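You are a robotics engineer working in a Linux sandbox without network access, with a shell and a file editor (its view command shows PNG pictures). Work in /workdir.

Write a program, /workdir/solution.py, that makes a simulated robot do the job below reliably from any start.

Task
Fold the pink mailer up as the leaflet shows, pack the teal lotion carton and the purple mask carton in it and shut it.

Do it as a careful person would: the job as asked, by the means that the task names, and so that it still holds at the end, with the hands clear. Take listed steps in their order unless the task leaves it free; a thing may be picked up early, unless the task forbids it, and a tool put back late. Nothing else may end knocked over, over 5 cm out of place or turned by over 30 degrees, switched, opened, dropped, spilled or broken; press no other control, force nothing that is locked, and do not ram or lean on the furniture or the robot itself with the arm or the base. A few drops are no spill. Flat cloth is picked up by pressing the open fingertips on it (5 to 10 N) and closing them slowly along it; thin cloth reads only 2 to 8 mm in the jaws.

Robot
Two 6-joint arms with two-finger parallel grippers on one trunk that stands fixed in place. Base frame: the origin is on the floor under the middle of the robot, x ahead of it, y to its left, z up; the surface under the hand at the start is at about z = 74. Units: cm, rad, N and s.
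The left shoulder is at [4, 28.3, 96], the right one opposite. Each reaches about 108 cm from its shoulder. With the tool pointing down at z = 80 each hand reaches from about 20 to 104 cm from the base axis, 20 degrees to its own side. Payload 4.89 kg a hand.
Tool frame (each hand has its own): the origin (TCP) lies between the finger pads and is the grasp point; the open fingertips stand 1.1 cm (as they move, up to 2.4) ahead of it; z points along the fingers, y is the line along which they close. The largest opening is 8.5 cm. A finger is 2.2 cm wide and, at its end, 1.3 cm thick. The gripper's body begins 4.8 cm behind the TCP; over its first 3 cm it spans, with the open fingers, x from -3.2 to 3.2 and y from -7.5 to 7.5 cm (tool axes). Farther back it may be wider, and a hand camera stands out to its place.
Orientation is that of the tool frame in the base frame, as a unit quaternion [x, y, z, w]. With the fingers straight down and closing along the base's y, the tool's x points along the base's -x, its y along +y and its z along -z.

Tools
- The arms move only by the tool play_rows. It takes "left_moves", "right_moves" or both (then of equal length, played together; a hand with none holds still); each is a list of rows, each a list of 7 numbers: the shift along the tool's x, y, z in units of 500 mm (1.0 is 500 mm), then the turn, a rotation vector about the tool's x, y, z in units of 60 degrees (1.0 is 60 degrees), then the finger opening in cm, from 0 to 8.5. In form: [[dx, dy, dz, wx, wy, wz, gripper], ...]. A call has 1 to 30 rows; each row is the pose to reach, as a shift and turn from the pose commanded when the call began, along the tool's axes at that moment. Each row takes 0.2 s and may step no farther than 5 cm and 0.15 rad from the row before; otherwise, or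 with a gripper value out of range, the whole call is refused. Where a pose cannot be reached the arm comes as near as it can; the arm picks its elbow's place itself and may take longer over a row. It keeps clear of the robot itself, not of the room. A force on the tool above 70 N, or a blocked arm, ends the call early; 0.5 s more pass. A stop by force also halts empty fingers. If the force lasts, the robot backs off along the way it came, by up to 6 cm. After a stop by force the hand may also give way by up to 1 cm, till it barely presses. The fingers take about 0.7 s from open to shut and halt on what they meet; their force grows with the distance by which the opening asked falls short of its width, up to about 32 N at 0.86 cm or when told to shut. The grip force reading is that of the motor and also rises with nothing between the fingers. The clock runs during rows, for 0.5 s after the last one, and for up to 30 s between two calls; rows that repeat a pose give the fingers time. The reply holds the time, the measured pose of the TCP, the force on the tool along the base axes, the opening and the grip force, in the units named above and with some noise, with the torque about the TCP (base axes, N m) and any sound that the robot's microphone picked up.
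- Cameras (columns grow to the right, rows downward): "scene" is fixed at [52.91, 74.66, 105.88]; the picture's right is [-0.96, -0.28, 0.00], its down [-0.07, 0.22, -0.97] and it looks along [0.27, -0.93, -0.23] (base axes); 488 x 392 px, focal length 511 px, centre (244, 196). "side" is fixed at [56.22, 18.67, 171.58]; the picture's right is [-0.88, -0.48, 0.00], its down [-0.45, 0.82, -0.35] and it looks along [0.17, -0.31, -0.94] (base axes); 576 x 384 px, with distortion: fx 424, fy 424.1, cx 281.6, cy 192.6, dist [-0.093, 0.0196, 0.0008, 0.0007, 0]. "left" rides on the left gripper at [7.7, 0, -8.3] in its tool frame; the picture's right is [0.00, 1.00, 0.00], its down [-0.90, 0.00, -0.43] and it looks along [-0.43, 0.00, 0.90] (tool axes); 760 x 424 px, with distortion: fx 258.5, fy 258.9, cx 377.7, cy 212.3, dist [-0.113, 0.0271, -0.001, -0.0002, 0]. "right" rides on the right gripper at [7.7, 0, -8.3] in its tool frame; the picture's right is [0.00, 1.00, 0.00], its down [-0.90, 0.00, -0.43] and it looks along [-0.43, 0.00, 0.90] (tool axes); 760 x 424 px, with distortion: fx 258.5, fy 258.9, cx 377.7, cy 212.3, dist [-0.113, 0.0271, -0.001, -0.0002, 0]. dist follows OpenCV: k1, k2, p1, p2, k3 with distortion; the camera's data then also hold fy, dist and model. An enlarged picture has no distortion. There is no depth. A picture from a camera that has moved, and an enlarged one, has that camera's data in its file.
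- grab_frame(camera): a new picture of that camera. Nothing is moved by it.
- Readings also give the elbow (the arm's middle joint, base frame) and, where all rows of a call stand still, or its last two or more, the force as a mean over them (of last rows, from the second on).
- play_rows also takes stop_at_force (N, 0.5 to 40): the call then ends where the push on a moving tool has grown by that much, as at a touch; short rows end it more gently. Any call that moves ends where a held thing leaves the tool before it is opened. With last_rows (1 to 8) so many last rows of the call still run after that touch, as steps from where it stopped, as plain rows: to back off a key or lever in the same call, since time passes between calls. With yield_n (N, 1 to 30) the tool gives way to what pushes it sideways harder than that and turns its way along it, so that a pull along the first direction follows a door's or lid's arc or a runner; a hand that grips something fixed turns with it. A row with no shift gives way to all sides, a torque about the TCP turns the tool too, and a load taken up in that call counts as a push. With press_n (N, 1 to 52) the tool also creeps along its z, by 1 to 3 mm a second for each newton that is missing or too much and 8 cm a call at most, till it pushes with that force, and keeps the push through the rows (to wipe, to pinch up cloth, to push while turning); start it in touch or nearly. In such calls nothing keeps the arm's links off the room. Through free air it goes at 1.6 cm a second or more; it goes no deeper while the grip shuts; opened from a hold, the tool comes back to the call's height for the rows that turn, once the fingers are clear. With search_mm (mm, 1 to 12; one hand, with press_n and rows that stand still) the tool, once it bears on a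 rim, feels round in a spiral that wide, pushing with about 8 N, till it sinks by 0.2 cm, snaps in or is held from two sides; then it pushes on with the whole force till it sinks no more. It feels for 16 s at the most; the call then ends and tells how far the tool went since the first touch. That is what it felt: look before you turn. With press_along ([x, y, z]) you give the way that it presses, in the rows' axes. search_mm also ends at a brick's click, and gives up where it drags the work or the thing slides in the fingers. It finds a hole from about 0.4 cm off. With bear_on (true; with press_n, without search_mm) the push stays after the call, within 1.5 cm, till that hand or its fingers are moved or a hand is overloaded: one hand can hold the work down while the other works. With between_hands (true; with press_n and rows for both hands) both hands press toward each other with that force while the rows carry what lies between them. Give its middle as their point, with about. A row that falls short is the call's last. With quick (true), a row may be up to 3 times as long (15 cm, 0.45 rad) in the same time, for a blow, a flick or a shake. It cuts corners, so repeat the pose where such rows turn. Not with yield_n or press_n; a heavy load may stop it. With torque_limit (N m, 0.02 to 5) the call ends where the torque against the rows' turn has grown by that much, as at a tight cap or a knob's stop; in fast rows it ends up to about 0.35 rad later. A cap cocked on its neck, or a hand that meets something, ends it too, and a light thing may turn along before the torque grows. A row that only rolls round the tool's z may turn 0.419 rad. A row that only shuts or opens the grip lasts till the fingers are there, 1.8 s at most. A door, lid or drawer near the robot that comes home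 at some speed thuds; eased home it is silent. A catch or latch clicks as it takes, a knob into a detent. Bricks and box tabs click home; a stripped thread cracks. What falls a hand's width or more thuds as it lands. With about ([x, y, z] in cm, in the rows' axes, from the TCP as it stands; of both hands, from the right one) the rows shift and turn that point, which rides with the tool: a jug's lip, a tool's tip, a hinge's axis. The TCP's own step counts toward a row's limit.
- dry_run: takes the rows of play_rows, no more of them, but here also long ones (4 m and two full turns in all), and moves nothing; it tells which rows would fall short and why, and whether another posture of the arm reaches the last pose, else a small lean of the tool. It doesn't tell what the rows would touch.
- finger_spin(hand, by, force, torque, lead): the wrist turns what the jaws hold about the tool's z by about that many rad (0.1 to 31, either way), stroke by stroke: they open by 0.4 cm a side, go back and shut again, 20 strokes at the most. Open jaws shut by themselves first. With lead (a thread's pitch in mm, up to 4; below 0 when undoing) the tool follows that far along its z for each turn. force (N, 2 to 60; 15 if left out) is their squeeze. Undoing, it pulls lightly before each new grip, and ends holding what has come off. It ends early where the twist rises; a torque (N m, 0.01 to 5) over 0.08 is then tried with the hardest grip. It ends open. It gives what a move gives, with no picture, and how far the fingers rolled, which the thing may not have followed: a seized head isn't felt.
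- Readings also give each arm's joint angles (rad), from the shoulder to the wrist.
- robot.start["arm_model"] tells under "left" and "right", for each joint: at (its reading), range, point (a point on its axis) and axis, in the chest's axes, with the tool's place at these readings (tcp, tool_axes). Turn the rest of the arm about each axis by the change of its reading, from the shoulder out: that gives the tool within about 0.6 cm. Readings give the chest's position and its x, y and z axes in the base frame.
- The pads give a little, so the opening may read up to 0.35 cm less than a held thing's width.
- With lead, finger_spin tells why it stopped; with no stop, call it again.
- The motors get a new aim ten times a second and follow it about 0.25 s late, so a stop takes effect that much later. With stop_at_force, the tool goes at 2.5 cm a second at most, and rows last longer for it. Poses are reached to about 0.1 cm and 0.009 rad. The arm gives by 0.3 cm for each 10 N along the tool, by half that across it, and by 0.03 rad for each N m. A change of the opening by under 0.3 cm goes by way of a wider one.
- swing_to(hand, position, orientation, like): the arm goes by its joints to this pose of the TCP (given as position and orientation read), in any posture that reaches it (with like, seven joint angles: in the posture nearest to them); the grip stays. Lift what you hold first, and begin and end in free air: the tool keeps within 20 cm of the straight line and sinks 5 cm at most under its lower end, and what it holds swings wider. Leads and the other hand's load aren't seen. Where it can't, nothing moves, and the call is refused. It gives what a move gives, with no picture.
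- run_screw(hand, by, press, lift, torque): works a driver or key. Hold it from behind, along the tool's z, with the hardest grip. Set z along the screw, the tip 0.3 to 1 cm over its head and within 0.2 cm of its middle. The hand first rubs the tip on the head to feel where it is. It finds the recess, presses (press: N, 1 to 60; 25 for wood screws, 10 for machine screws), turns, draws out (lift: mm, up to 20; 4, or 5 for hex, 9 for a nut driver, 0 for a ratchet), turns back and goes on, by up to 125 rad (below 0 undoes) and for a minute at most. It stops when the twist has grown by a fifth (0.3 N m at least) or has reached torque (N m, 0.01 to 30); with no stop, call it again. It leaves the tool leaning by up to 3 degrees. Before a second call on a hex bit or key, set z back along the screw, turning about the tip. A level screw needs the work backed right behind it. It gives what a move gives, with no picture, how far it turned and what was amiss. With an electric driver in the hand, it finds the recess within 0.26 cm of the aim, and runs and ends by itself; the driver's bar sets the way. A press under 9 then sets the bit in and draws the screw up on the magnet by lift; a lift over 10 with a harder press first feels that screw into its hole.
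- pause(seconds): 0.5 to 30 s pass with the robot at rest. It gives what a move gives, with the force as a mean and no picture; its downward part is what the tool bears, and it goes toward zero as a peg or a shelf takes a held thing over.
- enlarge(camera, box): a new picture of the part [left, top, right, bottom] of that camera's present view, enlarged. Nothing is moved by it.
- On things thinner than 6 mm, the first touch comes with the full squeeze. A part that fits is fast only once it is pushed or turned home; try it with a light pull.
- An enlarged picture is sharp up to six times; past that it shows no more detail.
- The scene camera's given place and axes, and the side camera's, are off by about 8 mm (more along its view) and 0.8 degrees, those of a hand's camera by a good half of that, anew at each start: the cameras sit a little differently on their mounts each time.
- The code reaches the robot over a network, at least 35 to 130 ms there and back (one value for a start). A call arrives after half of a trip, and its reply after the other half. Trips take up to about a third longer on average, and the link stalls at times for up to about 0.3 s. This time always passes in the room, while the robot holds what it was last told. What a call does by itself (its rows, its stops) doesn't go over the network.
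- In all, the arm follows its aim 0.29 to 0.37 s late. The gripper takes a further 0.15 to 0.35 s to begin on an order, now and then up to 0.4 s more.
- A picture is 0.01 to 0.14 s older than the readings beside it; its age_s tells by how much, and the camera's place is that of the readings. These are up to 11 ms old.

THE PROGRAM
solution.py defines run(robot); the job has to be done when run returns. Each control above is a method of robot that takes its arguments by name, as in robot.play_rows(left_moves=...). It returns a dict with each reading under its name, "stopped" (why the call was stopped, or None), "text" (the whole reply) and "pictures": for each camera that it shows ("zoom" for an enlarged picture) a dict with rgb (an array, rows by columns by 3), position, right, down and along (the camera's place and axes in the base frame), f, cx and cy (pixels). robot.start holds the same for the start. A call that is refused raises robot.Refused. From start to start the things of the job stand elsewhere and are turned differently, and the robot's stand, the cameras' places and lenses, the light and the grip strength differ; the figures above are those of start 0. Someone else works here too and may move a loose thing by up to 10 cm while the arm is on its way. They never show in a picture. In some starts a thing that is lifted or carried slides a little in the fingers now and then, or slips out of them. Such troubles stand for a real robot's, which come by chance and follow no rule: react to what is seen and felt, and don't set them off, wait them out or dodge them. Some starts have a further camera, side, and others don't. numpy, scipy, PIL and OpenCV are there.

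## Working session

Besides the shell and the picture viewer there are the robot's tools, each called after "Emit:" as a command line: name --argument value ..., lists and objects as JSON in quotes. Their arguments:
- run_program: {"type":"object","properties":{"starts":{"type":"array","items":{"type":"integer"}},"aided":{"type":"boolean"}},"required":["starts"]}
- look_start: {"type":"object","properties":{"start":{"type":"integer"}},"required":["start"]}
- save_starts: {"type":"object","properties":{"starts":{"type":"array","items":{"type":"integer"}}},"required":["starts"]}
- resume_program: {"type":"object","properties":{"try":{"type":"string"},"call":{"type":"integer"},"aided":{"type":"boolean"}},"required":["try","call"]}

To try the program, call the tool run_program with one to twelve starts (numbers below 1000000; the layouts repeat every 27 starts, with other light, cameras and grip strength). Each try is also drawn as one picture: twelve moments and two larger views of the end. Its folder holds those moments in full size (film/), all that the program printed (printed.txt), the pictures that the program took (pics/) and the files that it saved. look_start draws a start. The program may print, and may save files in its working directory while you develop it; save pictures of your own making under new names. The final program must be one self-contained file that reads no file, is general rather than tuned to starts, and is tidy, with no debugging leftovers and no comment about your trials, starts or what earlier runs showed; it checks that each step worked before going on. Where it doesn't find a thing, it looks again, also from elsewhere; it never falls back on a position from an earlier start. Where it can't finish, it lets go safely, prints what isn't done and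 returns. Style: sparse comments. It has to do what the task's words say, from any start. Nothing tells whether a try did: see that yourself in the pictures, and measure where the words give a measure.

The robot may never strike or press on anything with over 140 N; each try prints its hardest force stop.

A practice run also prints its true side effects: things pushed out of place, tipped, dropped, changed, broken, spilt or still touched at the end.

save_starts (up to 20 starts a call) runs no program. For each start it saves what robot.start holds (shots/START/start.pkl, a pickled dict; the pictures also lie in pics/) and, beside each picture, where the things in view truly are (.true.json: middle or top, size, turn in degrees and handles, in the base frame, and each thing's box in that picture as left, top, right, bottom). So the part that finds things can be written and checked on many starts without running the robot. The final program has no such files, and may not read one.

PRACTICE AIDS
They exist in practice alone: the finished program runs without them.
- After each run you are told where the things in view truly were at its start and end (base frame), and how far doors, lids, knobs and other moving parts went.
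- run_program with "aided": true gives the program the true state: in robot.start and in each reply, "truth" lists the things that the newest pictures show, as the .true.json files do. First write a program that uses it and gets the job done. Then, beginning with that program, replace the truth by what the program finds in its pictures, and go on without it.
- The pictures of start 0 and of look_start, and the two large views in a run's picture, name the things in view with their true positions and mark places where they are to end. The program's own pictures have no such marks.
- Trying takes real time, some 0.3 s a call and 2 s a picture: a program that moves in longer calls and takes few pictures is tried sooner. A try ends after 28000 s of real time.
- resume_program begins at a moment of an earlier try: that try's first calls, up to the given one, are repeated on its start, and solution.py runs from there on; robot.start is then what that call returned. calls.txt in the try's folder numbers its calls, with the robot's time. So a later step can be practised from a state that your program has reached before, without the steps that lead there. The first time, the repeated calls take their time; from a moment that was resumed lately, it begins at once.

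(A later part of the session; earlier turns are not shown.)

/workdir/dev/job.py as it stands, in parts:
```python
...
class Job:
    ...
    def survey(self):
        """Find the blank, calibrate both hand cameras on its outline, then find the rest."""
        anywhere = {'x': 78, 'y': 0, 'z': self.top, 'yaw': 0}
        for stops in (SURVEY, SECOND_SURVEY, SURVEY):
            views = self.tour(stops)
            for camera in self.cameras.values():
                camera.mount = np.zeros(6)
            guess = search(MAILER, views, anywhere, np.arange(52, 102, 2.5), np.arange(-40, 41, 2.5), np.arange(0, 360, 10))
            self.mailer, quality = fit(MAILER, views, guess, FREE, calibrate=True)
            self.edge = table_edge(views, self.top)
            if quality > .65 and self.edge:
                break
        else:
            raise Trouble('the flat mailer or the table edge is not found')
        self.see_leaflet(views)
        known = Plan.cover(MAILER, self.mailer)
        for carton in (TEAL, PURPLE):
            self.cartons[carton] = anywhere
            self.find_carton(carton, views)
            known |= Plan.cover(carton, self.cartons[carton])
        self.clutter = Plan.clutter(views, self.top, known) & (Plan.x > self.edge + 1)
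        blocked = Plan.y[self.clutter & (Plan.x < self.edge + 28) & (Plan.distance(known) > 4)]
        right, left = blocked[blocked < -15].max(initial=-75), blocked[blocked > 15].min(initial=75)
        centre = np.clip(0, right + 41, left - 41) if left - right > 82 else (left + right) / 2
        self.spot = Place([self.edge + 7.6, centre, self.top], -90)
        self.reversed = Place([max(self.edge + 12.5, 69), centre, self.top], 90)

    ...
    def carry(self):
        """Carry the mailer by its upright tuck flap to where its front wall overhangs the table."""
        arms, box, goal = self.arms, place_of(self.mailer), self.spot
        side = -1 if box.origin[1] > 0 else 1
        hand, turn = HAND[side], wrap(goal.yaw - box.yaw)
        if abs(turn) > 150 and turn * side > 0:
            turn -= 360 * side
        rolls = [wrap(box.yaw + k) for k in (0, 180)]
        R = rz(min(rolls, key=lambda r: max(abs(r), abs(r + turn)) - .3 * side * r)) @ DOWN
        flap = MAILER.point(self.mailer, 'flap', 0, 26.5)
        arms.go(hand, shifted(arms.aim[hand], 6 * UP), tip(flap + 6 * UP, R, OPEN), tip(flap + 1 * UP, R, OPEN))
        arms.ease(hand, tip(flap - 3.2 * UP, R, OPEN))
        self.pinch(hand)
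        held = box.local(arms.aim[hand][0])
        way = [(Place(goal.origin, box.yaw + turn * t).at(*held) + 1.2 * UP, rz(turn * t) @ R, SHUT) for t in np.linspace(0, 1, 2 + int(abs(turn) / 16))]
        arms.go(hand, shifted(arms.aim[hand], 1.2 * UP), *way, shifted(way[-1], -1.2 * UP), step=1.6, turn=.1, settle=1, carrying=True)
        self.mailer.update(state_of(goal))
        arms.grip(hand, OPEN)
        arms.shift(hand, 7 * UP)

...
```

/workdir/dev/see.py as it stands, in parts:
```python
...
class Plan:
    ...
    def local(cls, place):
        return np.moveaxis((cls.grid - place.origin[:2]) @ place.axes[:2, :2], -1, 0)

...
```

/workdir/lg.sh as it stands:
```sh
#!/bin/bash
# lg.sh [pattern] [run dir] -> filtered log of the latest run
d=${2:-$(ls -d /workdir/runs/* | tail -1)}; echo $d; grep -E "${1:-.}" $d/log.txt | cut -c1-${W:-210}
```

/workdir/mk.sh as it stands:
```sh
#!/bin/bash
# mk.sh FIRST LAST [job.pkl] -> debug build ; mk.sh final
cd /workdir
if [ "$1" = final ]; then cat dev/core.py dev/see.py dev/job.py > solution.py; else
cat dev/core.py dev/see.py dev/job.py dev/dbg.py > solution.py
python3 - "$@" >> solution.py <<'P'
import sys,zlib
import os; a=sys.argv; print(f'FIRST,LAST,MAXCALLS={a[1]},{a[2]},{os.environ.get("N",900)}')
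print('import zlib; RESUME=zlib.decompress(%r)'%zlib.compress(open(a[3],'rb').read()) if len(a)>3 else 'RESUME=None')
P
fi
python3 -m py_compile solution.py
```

```bash
cd /workdir; W=190 ./lg.sh '.' runs/041_start5 | head -150
```

```text
runs/041_start5
=== step 0 find the things after call 0
#1 t2 tour:581 l[ 61.5  22.  113.3] r[ 61.6 -22.  113.3] lF[-0.  0.  1.]g0.00 rF[0. 0. 0.]g0.00 | [76.1, -19.8, 74.1] 76 t0    
#4 t6 tour:581 l[ 76.   22.  110.4] r[ 75.9 -22.  110.4] lF[ 0.  0. -0.]g0.00 rF[0. 0. 0.]g0.00 | [76.1, -19.8, 74.1] 76 t0    
#7 t13 tour:581 l[ 76.   22.  110.4] r[ 76.  -22.  110.4] lF[ 0. -0. -0.]g0.00 rF[-0.  0. -0.]g0.00 | [76.1, -19.8, 74.1] 76 t0    
  LEAF True [np.float64(0.94)] [98.51 -11.41] -89.0  None
  SEE teal True q[np.float64(0.0), np.float64(0.91)] [84.84 19.54] -19.9 TRUE [84.9, 19.5, 74.9] -20.0
  SEE purple True q[np.float64(0.0), np.float64(0.94)] [84.87 -42.83] 72.6 TRUE [84.9, -42.8, 74.9] -107.0
  SURVEY [np.float64(0.0), np.float64(0.94)] [76.13 -19.85] 76.4  edge 53.13 centre -2.0 [-0.08  0.07 -0.38 -0.   -0.   -0.  ] [ 0.06  0.32 -0.93 -0.   -0.   -0.  ]
=== step 1 fold the back wall up after call 9
#10 t26 stand_by:678 l[52.4 24.  98.2] r[ 52.4 -27.9  98.1] lF[-0. -0. -0.]g0.00 rF[-0. -0. -0.]g0.00 | [76.1, -19.8, 74.1] 76 t0    
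  SEE True n2 q[np.float64(1.0)] 0.1s [76.09 -19.73] 76.4  
   TRUE [76.1, -19.8, 74.1] 76 t0 
  LEAF True [np.float64(1.01)] [98.41 -11.36] -88.6  None
  SEE teal True q[np.float64(1.03)] [84.92 19.39] -21.5 TRUE [84.9, 19.5, 74.9] -20.0
  SEE purple True q[np.float64(1.0)] [84.85 -42.63] 72.0 TRUE [84.9, -42.8, 74.9] -107.0
#13 dry choose_grasp:718 left_moves every row is in reach
#14 dry choose_grasp:718 right_moves every row is in reach
#15 t30 slide:867 l[79.8 -1.1 87.9] r[ 71.  -38.4  87.9] lF[ 1. -0.  0.]g0.00 rF[1. 0. 0.]g0.00 | [76.1, -19.8, 74.1] 76 t0    
  SEE True n2 q[np.float64(0.98)] 0.1s [76.22 -19.86] 76.4  
   TRUE [76.1, -19.8, 74.1] 76 t0 
#18 t32 slide:869 l[79.8 -1.  79.5] r[ 71.  -38.4  79.5] lF[ 0. -0. -0.]g0.00 rF[-0.  1.  0.]g0.00 | [76.1, -19.8, 74.1] 76 t0    
#19 t33 slide:870 l[79.8 -1.  77.6] r[ 71.  -38.5  77.5] lF[ 0. -0.  0.]g0.00 rF[-0. -0. -1.]g0.00 | [76.1, -19.8, 74.1] 76 t0    
#20 t35 slide:872 l[79.7 -1.  76.8] r[ 71.  -38.5  76.7] lF[-2.  1. 17.]g0.00 rF[-3.  1. 20.]g0.00 | [76.1, -19.8, 74.2] 76 t0    
#21 t41 slide:873 l[68.5 17.1 76.7] r[ 68.5 -21.5  76.8] lF[ 3. -4. 17.]g0.00 rF[  1. -11.  20.]g0.00 | [71.0, -5.1, 74.2] 88 t0 lt=-1 li=1   
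#22 t43 slide:875 l[68.3 17.2 86.9] r[ 68.3 -21.2  87. ] lF[ 0. -0. -0.]g0.00 rF[ 0. -0.  0.]g0.00 | [70.8, -4.8, 74.2] 88 t0    
#23 t45 stand_by:678 l[52.3 23.9 98.1] r[ 52.4 -27.9  98.1] lF[-1.  0.  0.]g0.00 rF[-1. -0.  0.]g0.00 | [70.8, -4.8, 74.2] 88 t0    
  SEE True n2 q[np.float64(1.0)] 0.1s [70.83 -4.81] 88.0  
   TRUE [70.8, -4.8, 74.2] 88 t0 
  LEAF True [np.float64(1.04)] [98.36 -11.42] -88.5  None
  SEE teal True q[np.float64(1.0)] [84.90 19.35] -22.1 TRUE [84.9, 19.5, 74.9] -20.0
  SEE purple True q[np.float64(0.96)] [84.86 -42.69] 72.0 TRUE [84.9, -42.8, 74.9] -107.0
#26 dry choose_grasp:718 left_moves every row is in reach
#27 dry choose_grasp:718 right_moves every row is in reach
#28 t48 slide:867 l[70.8 14.4 88. ] r[ 69.5 -24.   87.9] lF[ 1. -0.  0.]g0.00 rF[ 1. -0.  0.]g0.00 | [70.8, -4.8, 74.2] 88 t0    
  SEE True n2 q[np.float64(0.99)] 0.1s [70.94 -4.87] 88.0  
   TRUE [70.8, -4.8, 74.2] 88 t0 
#31 t50 slide:869 l[70.7 14.4 79.4] r[ 69.4 -23.9  79.4] lF[-1.  0.  0.]g0.00 rF[-0. -0. -0.]g0.00 | [70.8, -4.8, 74.2] 88 t0    
#32 t52 slide:870 l[70.8 14.4 77.6] r[ 69.5 -24.   77.6] lF[-0.  0.  1.]g0.00 rF[ 0. -0. -0.]g0.00 | [70.8, -4.8, 74.2] 88 t0    
#33 t53 slide:872 l[70.8 14.4 76.8] r[ 69.5 -24.   76.8] lF[-4.  0. 19.]g0.00 rF[-3. -0. 19.]g0.00 | [70.8, -4.8, 74.2] 88 t0    
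#34 t56 slide:873 l[68.6 17.1 76.8] r[ 68.5 -21.5  76.8] lF[ 5. -4. 17.]g0.00 rF[ 2. -9. 20.]g0.00 | [69.6, -2.7, 74.2] 90 t0    
#35 t58 slide:875 l[68.4 17.2 86.8] r[ 68.3 -21.3  86.9] lF[ 0.  1. -1.]g0.00 rF[-0.  0. -0.]g0.00 | [69.4, -2.6, 74.2] 90 t0    
#36 t60 stand_by:678 l[52.4 23.9 98.1] r[ 52.4 -28.   98.1] lF[-1.  0.  0.]g0.00 rF[-1. -0. -0.]g0.00 | [69.4, -2.6, 74.2] 90 t0    
  SEE True n2 q[np.float64(0.98)] 0.1s [69.43 -2.54] 89.7  
   TRUE [69.4, -2.6, 74.2] 90 t0 
  LEAF True [np.float64(1.01)] [98.41 -11.40] -88.6  None
  SEE teal True q[np.float64(1.01)] [84.86 19.35] -22.4 TRUE [84.9, 19.5, 74.9] -20.0
  SEE purple True q[np.float64(0.99)] [84.83 -42.66] 71.9 TRUE [84.9, -42.8, 74.9] -107.0
#39 t65 fold_wall:1010 l[71.8 12.8 77.5] lF[0. 1. 0.]g0.00 rF[-0. -0. -0.]g0.00 | [69.4, -2.6, 74.2] 90 t0    
#40 t67 fold_wall:1011 l[71.8 12.8 76.5] lF[-3. -0. 15.]g0.00 rF[-0. -0. -0.]g0.00 | [69.4, -2.6, 74.2] 90 t0 rt=1   
  SEE True n1 q[np.float64(0.96)] 0.0s [69.45 -2.56] 89.7  
   TRUE [69.4, -2.6, 74.2] 90 t0 rt=1
#42 t71 fold_wall:1022 r[39.4  2.1 70.6] lF[-3. -2. 20.]g0.00 rF[ 0. -0.  0.]g0.00 | [69.4, -2.6, 74.2] 90 t0 rt=1   
#43 t73 fold_wall:1023 r[42.9  2.1 70.6] lF[-2. -1. 20.]g0.00 rF[-2.  0.  0.]g0.00 | [69.5, -2.6, 74.2] 90 t0 rt=1   
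#44 t80 fold_wall:1024 r[60.   2.  91.5] lF[-4. -0. 23.]g0.00 rF[-0.  0.  0.]g0.00 | [69.5, -2.6, 74.2] 90 t0 B=80 L=8 T=2 rt=1   
#45 t84 fold_wall:1024 r[65.8  2.  79.2] lF[-2. -0. 22.]g0.00 rF[-4. -1.  2.]g0.00 | [69.5, -2.6, 74.2] 90 t0 B=136 T=1 rbe=-1 rt=1   
#46 t85 fold_wall:1025 r[66.7  2.  78.7] lF[ 2. -0. 20.]g0.00 rF[-13.  -4.  18.]g0.00 | [70.0, -2.6, 74.1] 91 t0 B=144 T=1 rbe=-12 lbe=-12 rt=1   
#47 t96 fold_wall:1026  lF[ 2.  0. 21.]g0.00 rF[-6. -2. 16.]g0.00 | [70.0, -2.6, 74.1] 91 t0 B=148 T=1 rbe=-28 lbe=-28 rt=1   
#48 t100 fold_wall:1027 r[55.2  2.  83.1] lF[ 0.  0. 22.]g0.00 rF[ 0.  0. -1.]g0.00 | [70.0, -2.6, 74.2] 91 t0 B=88 T=1 rbe=-13 lbe=-13 rt=1   
#49 t102 lift_off:995 l[71.9 17.6 86.9] lF[-1.  0.  0.]g0.00 rF[-0.  0. -0.]g0.00 | [69.9, -2.6, 74.1] 91 t0 B=87 T=1 rbe=-13 lbe=-13 rt=1   
#50 t106 stand_by:678 l[52.4 23.6 97.5] r[ 52.4 -28.   98.1] lF[-0.  0. -0.]g0.00 rF[-1. -0.  0.]g0.00 | [69.9, -2.6, 74.1] 91 t0 T=1 rbe=-13 lbe=-13 rt=1   
  SEE True n2 q[np.float64(0.96), np.float64(0.59), np.float64(0.77), np.float64(0.3)] 0.5s [70.04 -2.55] 91.4 B=88 T=2 rbe=-13 lbe=-13 
   TRUE [69.9, -2.6, 74.1] 91 t0 T=1 rbe=-13 lbe=-13 rt=1
=== step 2 fold the front wall up after call 52
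#53 t111 carry:947 r[64.4 -2.7 97.4] lF[-1.  0.  1.]g0.00 rF[ 0. -0.  0.]g8.51 | [69.9, -2.6, 74.1] 91 t0 B=87 T=1 rbe=-13 lbe=-13 rt=1   
#54 t113 carry:948 r[64.4 -2.7 93.3] lF[-1. -0.  0.]g0.00 rF[ 0. -0.  1.]g8.51 | [69.9, -2.6, 74.1] 91 t0 B=87 T=1 rbe=-13 lbe=-13 rt=1   
#55 t115 pinch:969 r[64.4 -2.7 93.3] lF[ 0.  0. -0.]g0.00 rF[ 0.  0. -0.]g0.30 | [69.9, -2.6, 74.2] 91 t0 B=88 T=1 rbe=-13 lbe=-13 rt=1   
#56 t122 carry:952 r[60.2  3.7 94.5] lF[1. 0. 0.]g0.00 rF[-0. -0.  0.]g0.30 | [60.6, -1.7, 74.9] 5 t4 B=85 rbe=-13 lbe=-13 rt=1   
#57 t128 carry:952 r[66.4 -2.  93.4] lF[-0. -0. -0.]g0.00 rF[ 0. -0.  0.]g0.30 | [60.9, -2.0, 74.2] -90 t0 B=88 rbe=-13 lbe=-13 rt=1   
#58 t130 carry:954 r[66.4 -2.  93.4] lF[0. 0. 0.]g0.00 rF[-0.  0.  0.]g8.54 | [60.9, -2.0, 74.1] -90 t0 B=88 rbe=-13 lbe=-13 rt=1   
#59 t131 carry:955 r[ 66.4  -2.  100.4] lF[-0.  0. -0.]g0.00 rF[ 1. -1. -0.]g8.54 | [60.9, -2.0, 74.1] -90 t0 B=88 rbe=-13 lbe=-13   
#60 t135 stand_by:678 l[52.4 23.6 97.5] r[ 52.3 -28.   98.1] lF[-0.  0.  0.]g0.00 rF[ 0. -0. -0.]g0.01 | [60.9, -2.0, 74.1] -90 t0 lbe=-13 rt=1   
  SEE True n2 q[np.float64(0.98)] 0.2s [61.00 -1.97] -89.8 B=88 rbe=-13 lbe=-13 
   TRUE [60.9, -2.0, 74.1] -90 t0 rbe=-13 lbe=-13 rt=1
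#63 t140 fold_wall:1010 l[63.2 13.3 76.7] lF[-1.  1.  0.]g0.00 rF[ 1.  0. -0.]g0.01 | [60.9, -2.0, 74.1] -90 t0 B=88 rbe=-13 lbe=-13   
#64 t142 fold_wall:1011 l[63.1 13.4 76.4] lF[-5.  1. 19.]g0.00 rF[-0. -0. -0.]g0.01 | [60.9, -2.0, 74.2] -90 t0 B=88 rbe=-13 lbe=-13 lt=1   
  SEE True n1 q[np.float64(0.95)] 0.1s [60.99 -1.92] -89.8 B=88 rbe=-12 lbe=-13 
   TRUE [60.9, -2.0, 74.2] -90 t0 B=88 rbe=-13 lbe=-13 rt=1 lt=1
#66 t146 fold_wall:1022 r[45.8  4.3 71.4] lF[-6. -0. 21.]g0.00 rF[-0. -0.  1.]g0.01 | [60.9, -2.0, 74.2] -90 t0 B=88 lbe=-13 lt=1   
#67 t148 fold_wall:1023 r[49.1  4.3 71.5] lF[-5.  0. 22.]g0.00 rF[-3. -1.  1.]g0.01 | [60.9, -2.0, 74.2] -90 t0 B=88 lbe=-13 lt=1   
#68 t152 fold_wall:1024 r[57.5  4.4 79.4] lF[-2. -2. 23.]g0.00 rF[-1.  2.  2.]g0.01 | [61.8, -2.2, 74.2] -87 t0 F=134 B=87 lbe=-13 lt=2   
#69 t154 fold_wall:1025 r[58.2  4.4 78.6] lF[-0. -2. 21.]g0.00 rF[-13.  -2.  18.]g0.01 | [61.8, -2.2, 74.1] -87 t0 F=144 B=87 rfe=-12 lfe=-12 lbe=-13 lt=2   
#70 t164 fold_wall:1026  lF[ 0. -2. 21.]g0.00 rF[-8. -1. 16.]g0.01 | [61.9, -2.2, 74.1] -87 t0 F=148 B=87 rfe=-28 lfe=-28 lbe=-13 lt=2   
#71 t168 fold_wall:1027 r[48.3  4.3 84.7] lF[ 0. -2. 22.]g0.00 rF[-1. -0. -0.]g0.01 | [61.9, -2.2, 74.2] -87 t0 F=88 B=87 rfe=-13 lfe=-13 lbe=-13 lt=2   
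#72 t170 lift_off:995 l[63.  18.1 87. ] lF[-1. -0. -0.]g0.00 rF[-0. -1. -0.]g0.01 | [61.8, -2.1, 74.2] -86 t0 F=88 B=86 rfe=-13 lfe=-13 lbe=-13 lt=1   
#73 t174 stand_by:678 l[52.5 23.6 97.4] r[ 52.3 -28.   98.1] lF[-0. -0.  0.]g0.00 rF[-0. -0.  1.]g0.01 | [61.8, -2.1, 74.2] -86 t0 rfe=-13 lfe=-13 lbe=-13 rt=1 lt=1   
  SEE True n2 q[np.float64(0.98), np.float64(0.94), np.float64(0.86), np.float64(0.79)] 0.8s [61.97 -2.08] -86.5 F=88 B=87 rfe=-13 lfe=-14 rbe=-12 lbe=-12 
   TRUE [61.8, -2.1, 74.2] -86 t0 B=88 rfe=-13 lfe=-13 rbe=-13 lbe=-13 rt=1 lt=1
=== step 3 fold the right ears in after call 75
#76 t179 hold_front:979 l[56.   3.8 82. ] lF[1. 0. 0.]g4.56 rF[0. 0. 0.]g0.01 | [61.8, -2.1, 74.2] -86 t0 F=88 B=86 rfe=-13 lfe=-13 lbe=-13 lt=1   
#77 t182 hold_front:980 l[56.4  1.3 77.7] lF[1. 0. 0.]g4.56 rF[0. 1. 0.]g0.01 | [61.8, -2.1, 74.2] -86 t0 F=88 B=86 rfe=-13 lfe=-13 rbe=-13 lbe=-13 lt=1   
#78 t183 pinch:969 l[56.4  1.3 77.7] lF[-0. -0.  0.]g0.27 rF[-0.  0. -0.]g0.01 | [61.9, -2.1, 74.2] -87 t0 F=87 B=86 rfe=-13 lfe=-13 rbe=-13 lbe=-13 lt=1   
#79 t186 hold_front:982 l[56.4  1.3 77.7] lF[-3.  1. 13.]g0.27 rF[-0.  0. -0.]g0.01 | [62.0, -2.1, 74.2] -87 t0 F=87 B=86 rfe=-13 lfe=-13 rbe=-13 lbe=-13 lt=1   
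  SEE True n1 q[np.float64(1.0)] 0.2s [62.08 -2.09] -86.6 F=88 B=86 rfe=-14 lfe=-13 rbe=-11 lbe=-13 
   TRUE [62.0, -2.1, 74.1] -87 t0 F=87 B=86 rfe=-13 lfe=-13 rbe=-13 lbe=-13 rt=1 lt=1
#81 t191 fold_ears:1059 r[ 72.9 -13.5  78.5] lF[-3.  1. 14.]g0.27 rF[-0. -0.  0.]g0.01 | [62.0, -2.1, 74.1] -87 t0 F=87 B=86 lfe=-13 rbe=-13 lbe=-13 rt=1 lt=1   
#82 t197 fold_ears:1060 r[64.2 -8.6 78.9] lF[-2.  1. 12.]g0.27 rF[-1. -1. -0.]g0.01 | [62.0, -2.1, 74.1] -86 t0 F=87 B=80 rfe=-13 lfe=-13 rbe=148 rt=1 lt=1   
#83 t203 fold_ears:1061  lF[-2.  2. 13.]g0.27 rF[-0. -0.  0.]g0.01 | [62.0, -2.1, 74.2] -86 t0 F=87 B=78 rfe=-13 lfe=-13 rbe=146 rt=1 lt=1   
#84 t206 fold_ears:1062 r[ 64.8 -15.6  78.8] lF[ 1.  1. 12.]g0.27 rF[ 0.  0. -0.]g0.01 | [62.0, -2.1, 74.2] -86 t0 F=87 B=78 rfe=-13 lfe=-13 rbe=85 lbe=-13 rt=1 lt=1   
#85 t209 fold_ears:1064 r[ 52.1 -13.5  79. ] lF[-1.  2. 14.]g0.27 rF[-0. -0.  0.]g0.01 | [62.0, -2.1, 74.1] -86 t0 F=87 B=78 rfe=-13 lfe=-13 rbe=85 lbe=-13 rt=1 lt=1   
#86 t215 fold_ears:1065 r[60.  -9.2 79. ] lF[ 0.  1. 13.]g0.31 rF[ 1. -1.  0.]g0.01 | [62.1, -2.0, 74.2] -86 t0 F=87 B=78 rfe=152 lfe=-13 rbe=85 lbe=-13 rt=1 lt=1   
#87 t220 fold_ears:1066  lF[-0.  1. 14.]g0.27 rF[ 1. -0. -0.]g0.01 | [62.0, -2.1, 74.2] -86 t0 F=87 B=78 rfe=151 lfe=-13 rbe=85 lbe=-13 rt=1 lt=1   
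#88 t223 fold_ears:1068 r[ 60.1 -17.   86.1] lF[ 1.  2. 14.]g0.27 rF[ 0. -1. -0.]g0.01 | [62.0, -2.1, 74.2] -86 t0 F=87 B=78 rfe=76 lfe=-13 rbe=85 lbe=-13 rt=1 lt=1   
#89 t225 let_go:998 l[56.3  1.4 77. ] lF[ 0. -0.  3.]g4.49 rF[ 0.  0. -0.]g0.01 | [62.0, -2.1, 74.1] -86 t0 F=87 B=78 rfe=76 lfe=-13 rbe=85 lbe=-13 rt=1 lt=1   
#90 t226 let_go:999 l[55.6  5.8 84.8] lF[ 0. -1.  0.]g4.49 rF[0. 0. 0.]g0.01 | [62.0, -2.1, 74.1] -86 t0 F=87 rfe=76 lfe=-13 rbe=85 lbe=-13 rt=1 lt=1   
#91 t230 stand_by:678 l[52.2 23.8 97.6] r[ 52.4 -27.9  98.1] lF[ 0.  0. -0.]g0.00 rF[-0. -0.  0.]g0.01 | [62.0, -2.1, 74.1] -86 t0 rfe=76 lfe=-13 rbe=85 lbe=-13 rt=1 lt=1   
  SEE True n2 q[np.float64(0.98), np.float64(0.95), np.float64(0.98), np.float64(0.95)] 0.8s [62.17 -2.04] -86.3 F=87 B=78 rfe=85 lfe=-14 rbe=87 lbe=-12 
   TRUE [62.0, -2.1, 74.1] -86 t0 F=87 B=86 rfe=76 lfe=-13 rbe=85 lbe=-13 rt=1 lt=1
=== step 4 fold the left ears in after call 93
#94 t235 hold_front:979 r[56.9 -8.7 82.9] lF[ 0. -1. -0.]g0.00 rF[-0.  0. -1.]g4.57 | [62.0, -2.1, 74.1] -86 t0 F=87 B=78 rfe=76 lfe=-13 rbe=85 rt=1   
#95 t238 hold_front:980 r[57.  -6.1 78.6] lF[-0.  0. -0.]g0.00 rF[ 0. -0.  0.]g4.57 | [62.0, -2.1, 74.1] -86 t0 F=87 B=78 rfe=76 lfe=-13 rbe=85 lbe=-13 rt=1   
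#96 t240 pinch:969 r[57.  -6.1 78.6] lF[-0. -0.  0.]g0.00 rF[0. 0. 0.]g0.28 | [62.1, -2.1, 74.2] -86 t0 F=87 B=78 rfe=76 lfe=-13 rbe=85 lbe=-13 rt=1   
#97 t242 hold_front:982 r[57.  -6.1 78.6] lF[-0. -0. -0.]g0.00 rF[-3. -0. 13.]g0.28 | [62.1, -2.1, 74.2] -87 t0 F=87 B=78 rfe=76 lfe=-13 rbe=85 lbe=-13 rt=1   
  SEE True n1 q[np.float64(0.97)] 0.1s [62.27 -2.08] -86.7 F=87 B=78 rfe=85 lfe=-15 rbe=89 lbe=-11 
   TRUE [62.1, -2.1, 74.1] -87 t0 F=87 B=78 rfe=76 lfe=-13 rbe=85 lbe=-13 rt=1 lt=1
#99 t247 fold_ears:1059 l[71.7 10.9 78.1] lF[1. 5. 3.]g0.00 rF[-3. -0. 12.]g0.28 | [62.2, -2.1, 74.1] -87 t0 F=87 B=78 rfe=76 lfe=-13 rbe=85 lbe=-14 rt=1 lt=1   
#100 t253 fold_ears:1060 l[63.5  4.7 78.3] lF[-1.  1. -1.]g0.00 rF[-2. -1. 15.]g0.32 | [62.2, -2.1, 74.1] -87 t0 F=87 B=82 rfe=76 lfe=-13 rbe=85 lbe=148 lt=1   
#101 t259 fold_ears:1061  lF[-1.  0.  0.]g0.00 rF[-2. -0. 14.]g0.27 | [62.2, -2.1, 74.1] -87 t0 F=87 B=80 rfe=76 lfe=-13 rbe=85 lbe=147 lt=1   
#102 t262 fold_ears:1062 l[63.3 11.8 78.2] lF[-0.  0. -0.]g0.00 rF[-1. -1. 14.]g0.27 | [62.2, -2.1, 74.1] -87 t0 F=87 B=80 rfe=76 lfe=-13 rbe=85 lbe=86 rt=1 lt=1   
#103 t265 fold_ears:1064 l[50.9  8.2 78.3] lF[ 0. -1. -0.]g0.00 rF[-0.  0. 13.]g0.27 | [62.2, -2.1, 74.2] -87 t0 F=87 B=80 rfe=76 lfe=-13 rbe=85 lbe=86 rt=1 lt=1   
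#104 t271 fold_ears:1065 l[59.3  4.8 78.4] lF[0. 2. 2.]g0.00 rF[ 0.  1. 13.]g0.34 | [62.3, -2.1, 74.2] -87 t0 F=87 B=80 rfe=76 lfe=155 rbe=85 lbe=86 rt=1 lt=1   
#105 t276 fold_ears:1066  lF[1. 1. 2.]g0.00 rF[-1. -0. 14.]g0.29 | [62.3, -2.1, 74.2] -87 t0 F=87 B=80 rfe=76 lfe=154 rbe=85 lbe=86 rt=1 lt=1   
#106 t279 fold_ears:1068 l[58.6 12.6 85.4] lF[ 1. -0.  0.]g0.00 rF[-0.  3. 14.]g0.29 | [62.2, -1.9, 74.2] -86 t0 F=87 B=79 rfe=76 lfe=72 rbe=85 lbe=86 rt=1 lt=1   
#107 t281 let_go:998 r[57.  -6.2 77.8] lF[ 0.  0. -0.]g0.00 rF[-0.  1.  3.]g4.47 | [62.2, -1.9, 74.1] -86 t0 F=87 B=79 rfe=76 lfe=72 rbe=85 lbe=86 rt=1 lt=1   
#108 t282 let_go:999 r[ 56.9 -10.7  85.6] lF[-0.  0. -1.]g0.00 rF[ 0. -0. -0.]g4.47 | [62.2, -1.9, 74.1] -86 t0 F=87 rfe=76 lfe=72 rbe=85 lbe=86 rt=1 lt=1   
#109 t286 stand_by:678 l[52.2 23.8 97.5] r[ 52.3 -27.8  97.5] lF[0. 0. 0.]g0.00 rF[-0. -0.  0.]g0.00 | [62.2, -1.9, 74.1] -86 t0 rfe=76 lfe=72 rbe=85 lbe=86 rt=1 lt=1   
  SEE True n2 q[np.float64(0.95), np.float64(0.92), np.float64(0.95), np.float64(0.92)] 0.8s [62.33 -1.83] -86.4 F=87 B=80 rfe=85 lfe=85 rbe=87 lbe=86 
   TRUE [62.2, -1.9, 74.1] -86 t0 F=87 B=78 rfe=76 lfe=72 rbe=85 lbe=86 rt=1 lt=1
PRINT The mailer is folded, packed and shut.
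```

```bash
cd /workdir; W=200 ./lg.sh 'slide:(87[23]|86[0-9]|88[0-9])|PRINT|===|carry|STOP|fold_wall|SURVEY' runs/041_start9 | grep -v 'slide:86' | cut -c1-230 | head -90
```

```text
runs/041_start9
=== step 0 find the things after call 0
  SURVEY [np.float64(0.0), np.float64(0.78)] [69.96 10.00] -52.6  edge 53.04 centre 7.0 [ 0.46 -0.02 -0.33  0.01  0.   -0.  ] [ 0.09 -0.26 -0.25 -0.   -0.   -0.  ]
=== step 1 fold the back wall up after call 9
#50 t74 slide:872 l[81.  25.9 76.8] r[80.6 -5.4 76.8] lF[-2. -3. 19.]g0.01 rF[-1. -3. 15.]g0.00 | [70.0, 9.9, 74.2] -53 t0    
#51 t78 slide:873 l[72.2 20.5 76.8] r[ 71.7 -11.1  76.8] lF[ 7.  5. 16.]g0.01 rF[ 4.  2. 17.]g0.00 | [62.0, 4.8, 74.2] -51 t0    
#63 t92 slide:872 l[79.4 20.  76.8] r[58.2 -5.9 76.6] lF[ 0. -1. 15.]g0.01 rF[-5. -4. 19.]g0.00 | [61.8, 4.6, 74.2] -51 t0    
#64 t98 slide:873 l[62.9 27.1 76.6] r[71.3 -5.9 76.9] lF[ 9.  1. 23.]g0.01 rF[-7. -4. 20.]g0.00 | [63.4, 3.3, 74.2] -6 t0    
#76 t111 slide:872 l[69.3 21.9 76.9] r[55.9 -5.3 76.6] lF[-1. -1. 22.]g0.01 rF[ 1.  2. 19.]g0.00 | [63.4, 3.2, 74.1] -5 t0    
#77 t112 slide:873 l[68.  22.5 76.9] r[57.3 -6.1 76.8] lF[-2.  1.  3.]g0.01 rF[-1. -3.  5.]g0.00 | [63.6, 3.4, 74.2] 0 t0    STOP stopped in row 4 (right hand): the force on the tool passed its limit 
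PRINT slide the blank to the edge: a move was stopped: stopped in row 4 (right hand): the force on the tool passed its limit at 70 N (the readings are from after the stop); the commanded pose is now t
#90 t129 slide:872 l[68.  22.5 76.8] r[56.7 -5.5 76.6] lF[-5. -0. 26.]g0.01 rF[-4. -2. 24.]g0.00 | [63.6, 3.4, 74.2] 0 t0    
#91 t130 slide:873 l[66.4 23.2 76.9] r[58.6 -6.4 76.8] lF[-2. -1.  3.]g0.01 rF[ 1. -2.  4.]g0.00 | [63.9, 3.7, 74.2] 6 t0    STOP stopped in row 5 (right hand): the force on the tool passed its limit 
PRINT slide the blank to the edge: a move was stopped: stopped in row 5 (right hand): the force on the tool passed its limit at 70 N (the readings are from after the stop); the commanded pose is now t
#104 t147 slide:872 l[66.5 23.3 76.8] r[58.  -6.  76.6] lF[-4. -0. 24.]g0.01 rF[-2. -2. 22.]g0.00 | [63.9, 3.7, 74.2] 5 t0    
#105 t151 slide:873 l[56.6 21.6 76.7] r[68.7 -6.2 76.8] lF[ 8.  7. 21.]g0.01 rF[-9. -5. 24.]g0.00 | [65.7, 3.9, 74.2] 39 t0    
#117 t165 slide:872 l[79.4 16.2 76.9] r[55.6 -4.3 76.6] lF[-4. -0. 20.]g0.01 rF[-1. -0. 23.]g0.00 | [65.7, 3.9, 74.2] 39 t0    
#118 t169 slide:873 l[69.7 25.9 76.6] r[67.3 -6.  76.9] lF[0. 0. 2.]g0.01 rF[0. 1. 2.]g0.00 | [70.9, 5.9, 74.1] 71 t0 lt=1   STOP stopped in row 17 (right hand): the force on the tool passed its limit
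PRINT slide the blank to the edge: a move was stopped: stopped in row 17 (right hand): the force on the tool passed its limit at 70 N (the readings are from after the stop); the commanded pose is now 
#131 t186 slide:872 l[76.3 24.  76.8] r[ 64.  -12.2  76.7] lF[-2. -4. 21.]g0.01 rF[-4. -0. 23.]g0.00 | [70.9, 5.9, 74.2] 71 t0    
#132 t190 slide:873 l[68.8 26.1 76.7] r[ 68.1 -12.2  76.8] lF[ 8.  2. 18.]g0.01 rF[-9. -2. 22.]g0.00 | [70.2, 6.8, 74.2] 86 t0    
#137 t199 fold_wall:1010 r[71.5 -8.8 77.3] lF[1. 0. 0.]g0.01 rF[ 0. -1. -1.]g0.00 | [70.1, 6.9, 74.2] 86 t0    
#138 t201 fold_wall:1011 r[71.5 -8.8 76.5] lF[-0. -0.  0.]g0.01 rF[-4. -0. 17.]g0.00 | [70.2, 6.9, 74.2] 86 t0 lt=1   
#140 t205 fold_wall:1022 l[39.7  4.2 71.2] lF[-1. -0. -0.]g0.01 rF[-3. -2. 22.]g0.00 | [70.2, 6.9, 74.2] 86 t0 lt=1    left hand out of reach, approached as far as the arm can
PRINT fold the back wall up: a move was stopped: out of reach
#149 t223 fold_wall:1010 r[71.1 -9.4 76.7] lF[-0.  0.  0.]g0.01 rF[-0.  0. -0.]g0.00 | [70.2, 6.1, 74.2] 85 t0 lt=1   
#150 t225 fold_wall:1011 r[71.1 -9.4 76.5] lF[-0.  0.  0.]g0.01 rF[-5. -0. 18.]g0.00 | [70.2, 6.1, 74.2] 85 t0 lt=1   
#152 t228 fold_wall:1022 l[39.8  4.2 71. ] lF[-0. -0. -1.]g0.01 rF[-5.  0. 22.]g0.00 | [70.2, 6.1, 74.2] 85 t0 lt=1    left hand out of reach, approached as far as the arm can
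PRINT fold the back wall up: a move was stopped: out of reach
#161 t246 fold_wall:1010 r[ 71.  -10.3  76.5] lF[-0.  1.  0.]g0.01 rF[-2.  2.  8.]g0.00 | [70.3, 5.3, 74.2] 85 t0 lt=1   
#162 t248 fold_wall:1011 r[ 71.  -10.3  76.5] lF[-0.  0. -0.]g0.01 rF[-5. -0. 20.]g0.00 | [70.3, 5.3, 74.2] 85 t0 lt=1   
#164 t252 fold_wall:1022 l[39.8  3.4 71. ] lF[-0.  0. -0.]g0.01 rF[-4.  0. 23.]g0.00 | [70.3, 5.3, 74.2] 85 t0 lt=1   
#165 t254 fold_wall:1023 l[43.3  3.2 71.1] lF[-1.  0.  0.]g0.01 rF[-4. -1. 22.]g0.00 | [70.4, 5.3, 74.2] 85 t0 lt=1   
#166 t260 fold_wall:1024 l[60.4  1.7 91.7] lF[-1. -1.  0.]g0.01 rF[-4. -0. 22.]g0.00 | [70.4, 5.3, 74.2] 85 t0 B=79 L=8 T=2 lt=1   
#167 t264 fold_wall:1024 l[66.2  1.1 79.4] lF[-2. -2.  1.]g0.01 rF[-3.  0. 22.]g0.00 | [70.5, 5.3, 74.2] 85 t0 B=133 T=1 lt=1   
#168 t266 fold_wall:1025 l[67.   1.  78.8] lF[-9.  3. 16.]g0.01 rF[-1.  1. 21.]g0.00 | [70.6, 5.3, 74.1] 84 t0 B=143 T=1 rbe=-9 lbe=-10 lt=1   
#169 t276 fold_wall:1026  lF[-4.  2. 13.]g0.01 rF[-1.  0. 21.]g0.00 | [70.6, 5.3, 74.1] 84 t0 B=146 T=1 rbe=-23 lbe=-23 lt=1   
#170 t280 fold_wall:1027 l[55.6  2.1 83.4] lF[ 0.  1. -0.]g0.01 rF[-2. -0. 22.]g0.00 | [70.6, 5.3, 74.2] 84 t0 B=86 T=1 rbe=-10 lbe=-10 lt=1   
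=== step 2 fold the front wall up after call 174
#175 t291 carry:947 l[64.2  5.7 97.9] lF[ 0. -0.  0.]g8.53 rF[0. 1. 0.]g0.00 | [70.6, 5.3, 74.1] 84 t0 B=86 T=1 rbe=-10 lbe=-10 lt=1   
#176 t294 carry:948 l[64.2  5.7 93.7] lF[ 0.  1. -0.]g8.53 rF[0. 0. 0.]g0.00 | [70.6, 5.3, 74.1] 84 t0 B=86 T=1 rbe=-10 lbe=-10 lt=1   
#178 t302 carry:952 l[59.6  0.6 94.8] lF[ 0. -0.  0.]g0.26 rF[ 0. -0. -1.]g0.00 | [60.4, 6.0, 74.9] 169 t4 B=84 L=1 rbe=-10 lbe=-10 lt=1   
#179 t309 carry:952 l[67.1  6.9 93.8] lF[-0. -1.  6.]g0.26 rF[-1. -0. -0.]g0.00 | [61.5, 6.6, 74.1] -90 t0 B=88 T=1 rbe=-10 lbe=-10 lt=1   
#180 t311 carry:954 l[67.1  6.9 93.8] lF[ 0. -0.  0.]g8.47 rF[ 0.  0. -0.]g0.00 | [61.5, 6.6, 74.1] -90 t0 B=86 T=1 rbe=-10 lbe=-10 lt=1   
#181 t312 carry:955 l[ 67.2   7.  100.8] lF[-0. -1.  1.]g8.47 rF[ 0.  1. -1.]g0.00 | [61.5, 6.6, 74.1] -90 t0 B=86 T=1 rbe=-10 lbe=-10   
#185 t321 carry:947 l[67.7  6.6 97.8] lF[-0.  0.  0.]g8.52 rF[-1. -0.  0.]g0.00 | [61.5, 6.6, 74.1] -90 t0 B=86 T=1 rbe=-10 lbe=-10   
#186 t323 carry:948 l[67.9  6.5 93.6] lF[-1. -1. -0.]g8.47 rF[ 1. -0. -0.]g0.00 | [61.5, 6.6, 74.1] -90 t0 B=86 T=1 rbe=-10 lbe=-10 lt=1   
#188 t327 carry:952 l[66.9  6.8 93.7] lF[ 0.  0. -1.]g0.29 rF[1. 1. 1.]g0.00 | [61.5, 7.0, 74.2] -90 t0 B=88 rbe=-10 lbe=-10 lt=1   
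#189 t329 carry:954 l[66.9  6.8 93.7] lF[ 0. -0.  0.]g8.47 rF[ 0.  0. -0.]g0.00 | [61.5, 7.0, 74.1] -90 t0 B=86 rbe=-10 lbe=-10 lt=1   
#190 t330 carry:955 l[ 67.1   6.9 100.8] lF[-0. -0.  0.]g8.47 rF[-0.  0. -1.]g0.00 | [61.5, 7.0, 74.1] -90 t0 B=86 rbe=-10 lbe=-10   
#194 t339 carry:947 l[68.1  6.9 98. ] lF[0. 1. 0.]g8.54 rF[-0.  0. -1.]g0.00 | [61.5, 7.0, 74.1] -90 t0 B=86 rbe=-10 lbe=-10   
#195 t341 carry:948 l[68.   6.9 93.6] lF[ 0.  1. -0.]g8.54 rF[ 0. -0. -1.]g0.00 | [61.5, 7.0, 74.1] -90 t0 B=86 rbe=-10 lbe=-10 lt=1   
#197 t345 carry:952 l[67.2  6.9 93.7] lF[ 1. -1.  0.]g0.27 rF[-0.  0.  0.]g0.00 | [61.8, 7.0, 74.2] -90 t0 B=88 rbe=-10 lbe=-10 lt=1   
#198 t348 carry:954 l[67.2  6.9 93.7] lF[-0. -0. -0.]g8.48 rF[-0.  0. -0.]g0.00 | [61.8, 7.0, 74.1] -90 t0 B=86 rbe=-10 lbe=-10 lt=1   
#199 t349 carry:955 l[ 67.    7.  100.5] lF[ 0. -0.  0.]g8.48 rF[-0. -0. -0.]g0.00 | [61.8, 7.0, 74.1] -90 t0 B=86 rbe=-10 lbe=-10   
#203 t357 carry:947 l[68.5  6.8 97.8] lF[-0. -1. -1.]g8.52 rF[-1. -0.  1.]g0.00 | [61.8, 7.0, 74.1] -90 t0 B=86 rbe=-10 lbe=-10   
#204 t360 carry:948 l[68.3  6.9 93.7] lF[ 0. -0. -0.]g8.52 rF[-0. -0.  0.]g0.00 | [61.8, 7.0, 74.1] -90 t0 B=86 rbe=-10 lbe=-10 lt=1   
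#206 t364 carry:952 l[67.1  6.9 93.7] lF[-0.  0.  1.]g0.26 rF[ 1. -0. -1.]g0.00 | [61.6, 6.9, 74.1] -90 t0 B=88 rbe=-10 lbe=-10 lt=1   
#207 t366 carry:954 l[67.1  6.9 93.7] lF[0. 0. 0.]g8.51 rF[ 0.  0. -0.]g0.00 | [61.6, 6.9, 74.1] -90 t0 B=86 rbe=-10 lbe=-10 lt=1   
#208 t367 carry:955 l[ 67.2   6.8 100.6] lF[-0. -0. -1.]g8.51 rF[ 0. -1. -0.]g0.00 | [61.6, 6.9, 74.1] -90 t0 B=86 rbe=-10 lbe=-10   
PRINT fold the front wall up: could not carry the mailer into place
#217 t381 carry:947 l[68.2  7.  97.7] lF[ 0. -0. -1.]g8.51 rF[ 0.  0. -0.]g0.00 | [61.6, 6.9, 74.1] -90 t0 B=86 rbe=-10 lbe=-10   
#218 t384 carry:948 l[68.1  7.2 93.6] lF[ 1.  0. -0.]g8.51 rF[1. 0. 0.]g0.00 | [61.6, 6.9, 74.1] -90 t0 B=86 rbe=-10 lbe=-10 lt=1   
#220 t388 carry:952 l[67.1  7.2 93.6] lF[-0.  0.  3.]g0.29 rF[-1. -0.  0.]g0.00 | [61.8, 6.9, 74.1] -90 t0 B=89 rbe=-10 lbe=-10 lt=1   
#221 t390 carry:954 l[67.1  7.2 93.4] lF[-0.  0.  1.]g8.52 rF[0. 0. 0.]g0.00 | [61.8, 6.9, 74.1] -90 t0 B=86 rbe=-10 lbe=-10 lt=1   
#222 t391 carry:955 l[ 66.9   6.9 100.4] lF[ 1.  0. -0.]g8.52 rF[ 1.  0. -0.]g0.00 | [61.8, 6.9, 74.1] -90 t0 B=86 rbe=-10 lbe=-10   
#226 t399 carry:947 l[68.2  7.  97.8] lF[-0.  0. -0.]g8.50 rF[-0.  0.  0.]g0.00 | [61.8, 6.9, 74.1] -90 t0 B=86 rbe=-10 lbe=-10   
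#227 t402 carry:948 l[68.2  7.1 93.5] lF[-0.  1.  0.]g8.50 rF[ 0. -0.  0.]g0.00 | [61.8, 6.9, 74.1] -90 t0 B=86 rbe=-10 lbe=-10 lt=1   
#229 t406 carry:952 l[67.   7.3 93.6] lF[0. 0. 0.]g0.29 rF[1. 0. 1.]g0.00 | [61.7, 7.1, 74.2] -90 t0 B=89 rbe=-10 lbe=-10 lt=1   
#230 t408 carry:954 l[67.   7.3 93.6] lF[ 0.  0. -0.]g8.54 rF[-0.  0. -0.]g0.00 | [61.7, 7.1, 74.1] -90 t0 B=86 rbe=-10 lbe=-10 lt=1   
#231 t409 carry:955 l[ 67.3   7.2 100.7] lF[ 0. -0.  0.]g8.54 rF[ 0.  0. -0.]g0.00 | [61.7, 7.1, 74.1] -90 t0 B=86 rbe=-10 lbe=-10   
#235 t417 carry:947 l[68.1  7.3 97.5] lF[-0.  0. -0.]g8.52 rF[0. 1. 0.]g0.00 | [61.7, 7.1, 74.1] -90 t0 B=86 rbe=-10 lbe=-10   
#236 t420 carry:948 l[68.2  7.4 93.6] lF[-1. -1. -0.]g8.52 rF[ 0.  0. -1.]g0.00 | [61.7, 7.1, 74.1] -90 t0 B=86 rbe=-10 lbe=-10 lt=1   
#238 t424 carry:952 l[67.2  7.1 93.6] lF[0. 1. 2.]g0.28 rF[ 0.  1. -0.]g0.00 | [61.9, 6.8, 74.1] -90 t0 B=89 rbe=-10 lbe=-10 lt=1   
#239 t426 carry:954 l[67.2  7.1 93.5] lF[-0.  0.  1.]g8.55 rF[0. 0. 0.]g0.00 | [61.9, 6.8, 74.1] -90 t0 B=86 rbe=-10 lbe=-10 lt=1   
#240 t427 carry:955 l[ 67.1   7.2 100.4] lF[-0.  1. -1.]g8.55 rF[-0.  0.  1.]g0.00 | [61.9, 6.8, 74.1] -90 t0 B=86 rbe=-10 lbe=-10   
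#244 t435 carry:947 l[68.3  7.  97.6] lF[0. 0. 1.]g8.52 rF[-0.  0.  0.]g0.00 | [61.9, 6.8, 74.1] -90 t0 B=86 rbe=-10 lbe=-10   
#245 t438 carry:948 l[68.3  7.2 93.5] lF[ 0.  0. -0.]g8.52 rF[ 0.  1. -1.]g0.00 | [61.9, 6.8, 74.1] -90 t0 B=86 rbe=-10 lbe=-10 lt=1   
#247 t441 carry:952 l[67.   7.2 93.6] lF[ 0.  0. -0.]g0.30 rF[-1.  1.  0.]g0.00 | [61.7, 6.9, 74.2] -90 t1 B=88 rbe=-10 lbe=-10 lt=1   
#248 t443 carry:954 l[67.   7.2 93.6] lF[-0. -0. -0.]g8.51 rF[-0. -0. -0.]g0.00 | [61.7, 6.9, 74.1] -90 t0 B=86 rbe=-10 lbe=-10 lt=1   
#249 t445 carry:955 l[ 67.    7.2 100.6] lF[ 1.  0. -1.]g8.51 rF[-1. -0.  0.]g0.00 | [61.7, 6.9, 74.1] -90 t0 B=86 rbe=-10 lbe=-10   
PRINT fold the front wall up: could not carry the mailer into place
#258 t460 carry:947 l[68.   6.9 97.7] lF[-0.  0.  0.]g8.53 rF[ 1. -0. -1.]g0.00 | [61.7, 6.9, 74.1] -90 t0 B=86 rbe=-10 lbe=-10   
#259 t462 carry:948 l[67.9  6.9 93.4] lF[-0.  1.  0.]g8.53 rF[ 0.  0. -0.]g0.00 | [61.7, 6.9, 74.1] -90 t0 B=86 rbe=-10 lbe=-10 lt=1   
#261 t466 carry:952 l[67.1  7.1 93.4] lF[ 0. -1.  2.]g0.27 rF[-0.  0.  1.]g0.00 | [61.6, 7.1, 74.1] -90 t0 B=88 rbe=-10 lbe=-10 lt=1   
```

View /workdir/runs/041_start9/film.png

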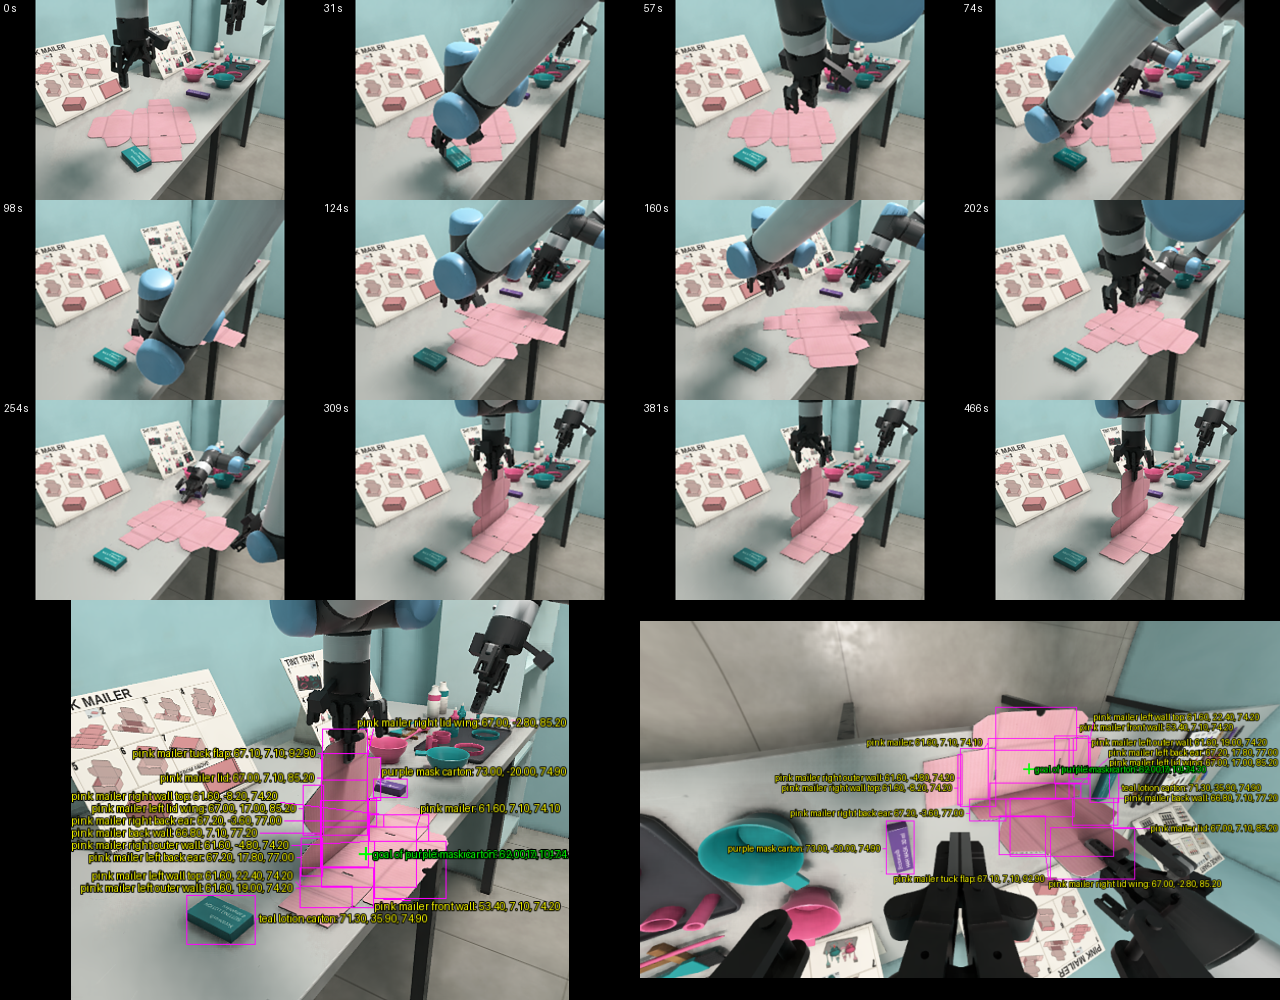

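```bash
cd /workdir; python3 - <<'P'
import re
s=open('dev/job.py').read()
s=s.replace("max(self.edge + 12.5, 69)","max(self.edge + 12.5, 72.5)")
s=s.replace("""        held = box.local(arms.aim[hand][0])
""","""        held = box.local(arms.aim[hand][0]) * [1, 0, 1] + [0, 5.45, 0]
""")
open('dev/job.py','w').write(s)
P
N=200 ./mk.sh 5 11 runs/041_start5/job5.pkl
```

```text
(no output)
```

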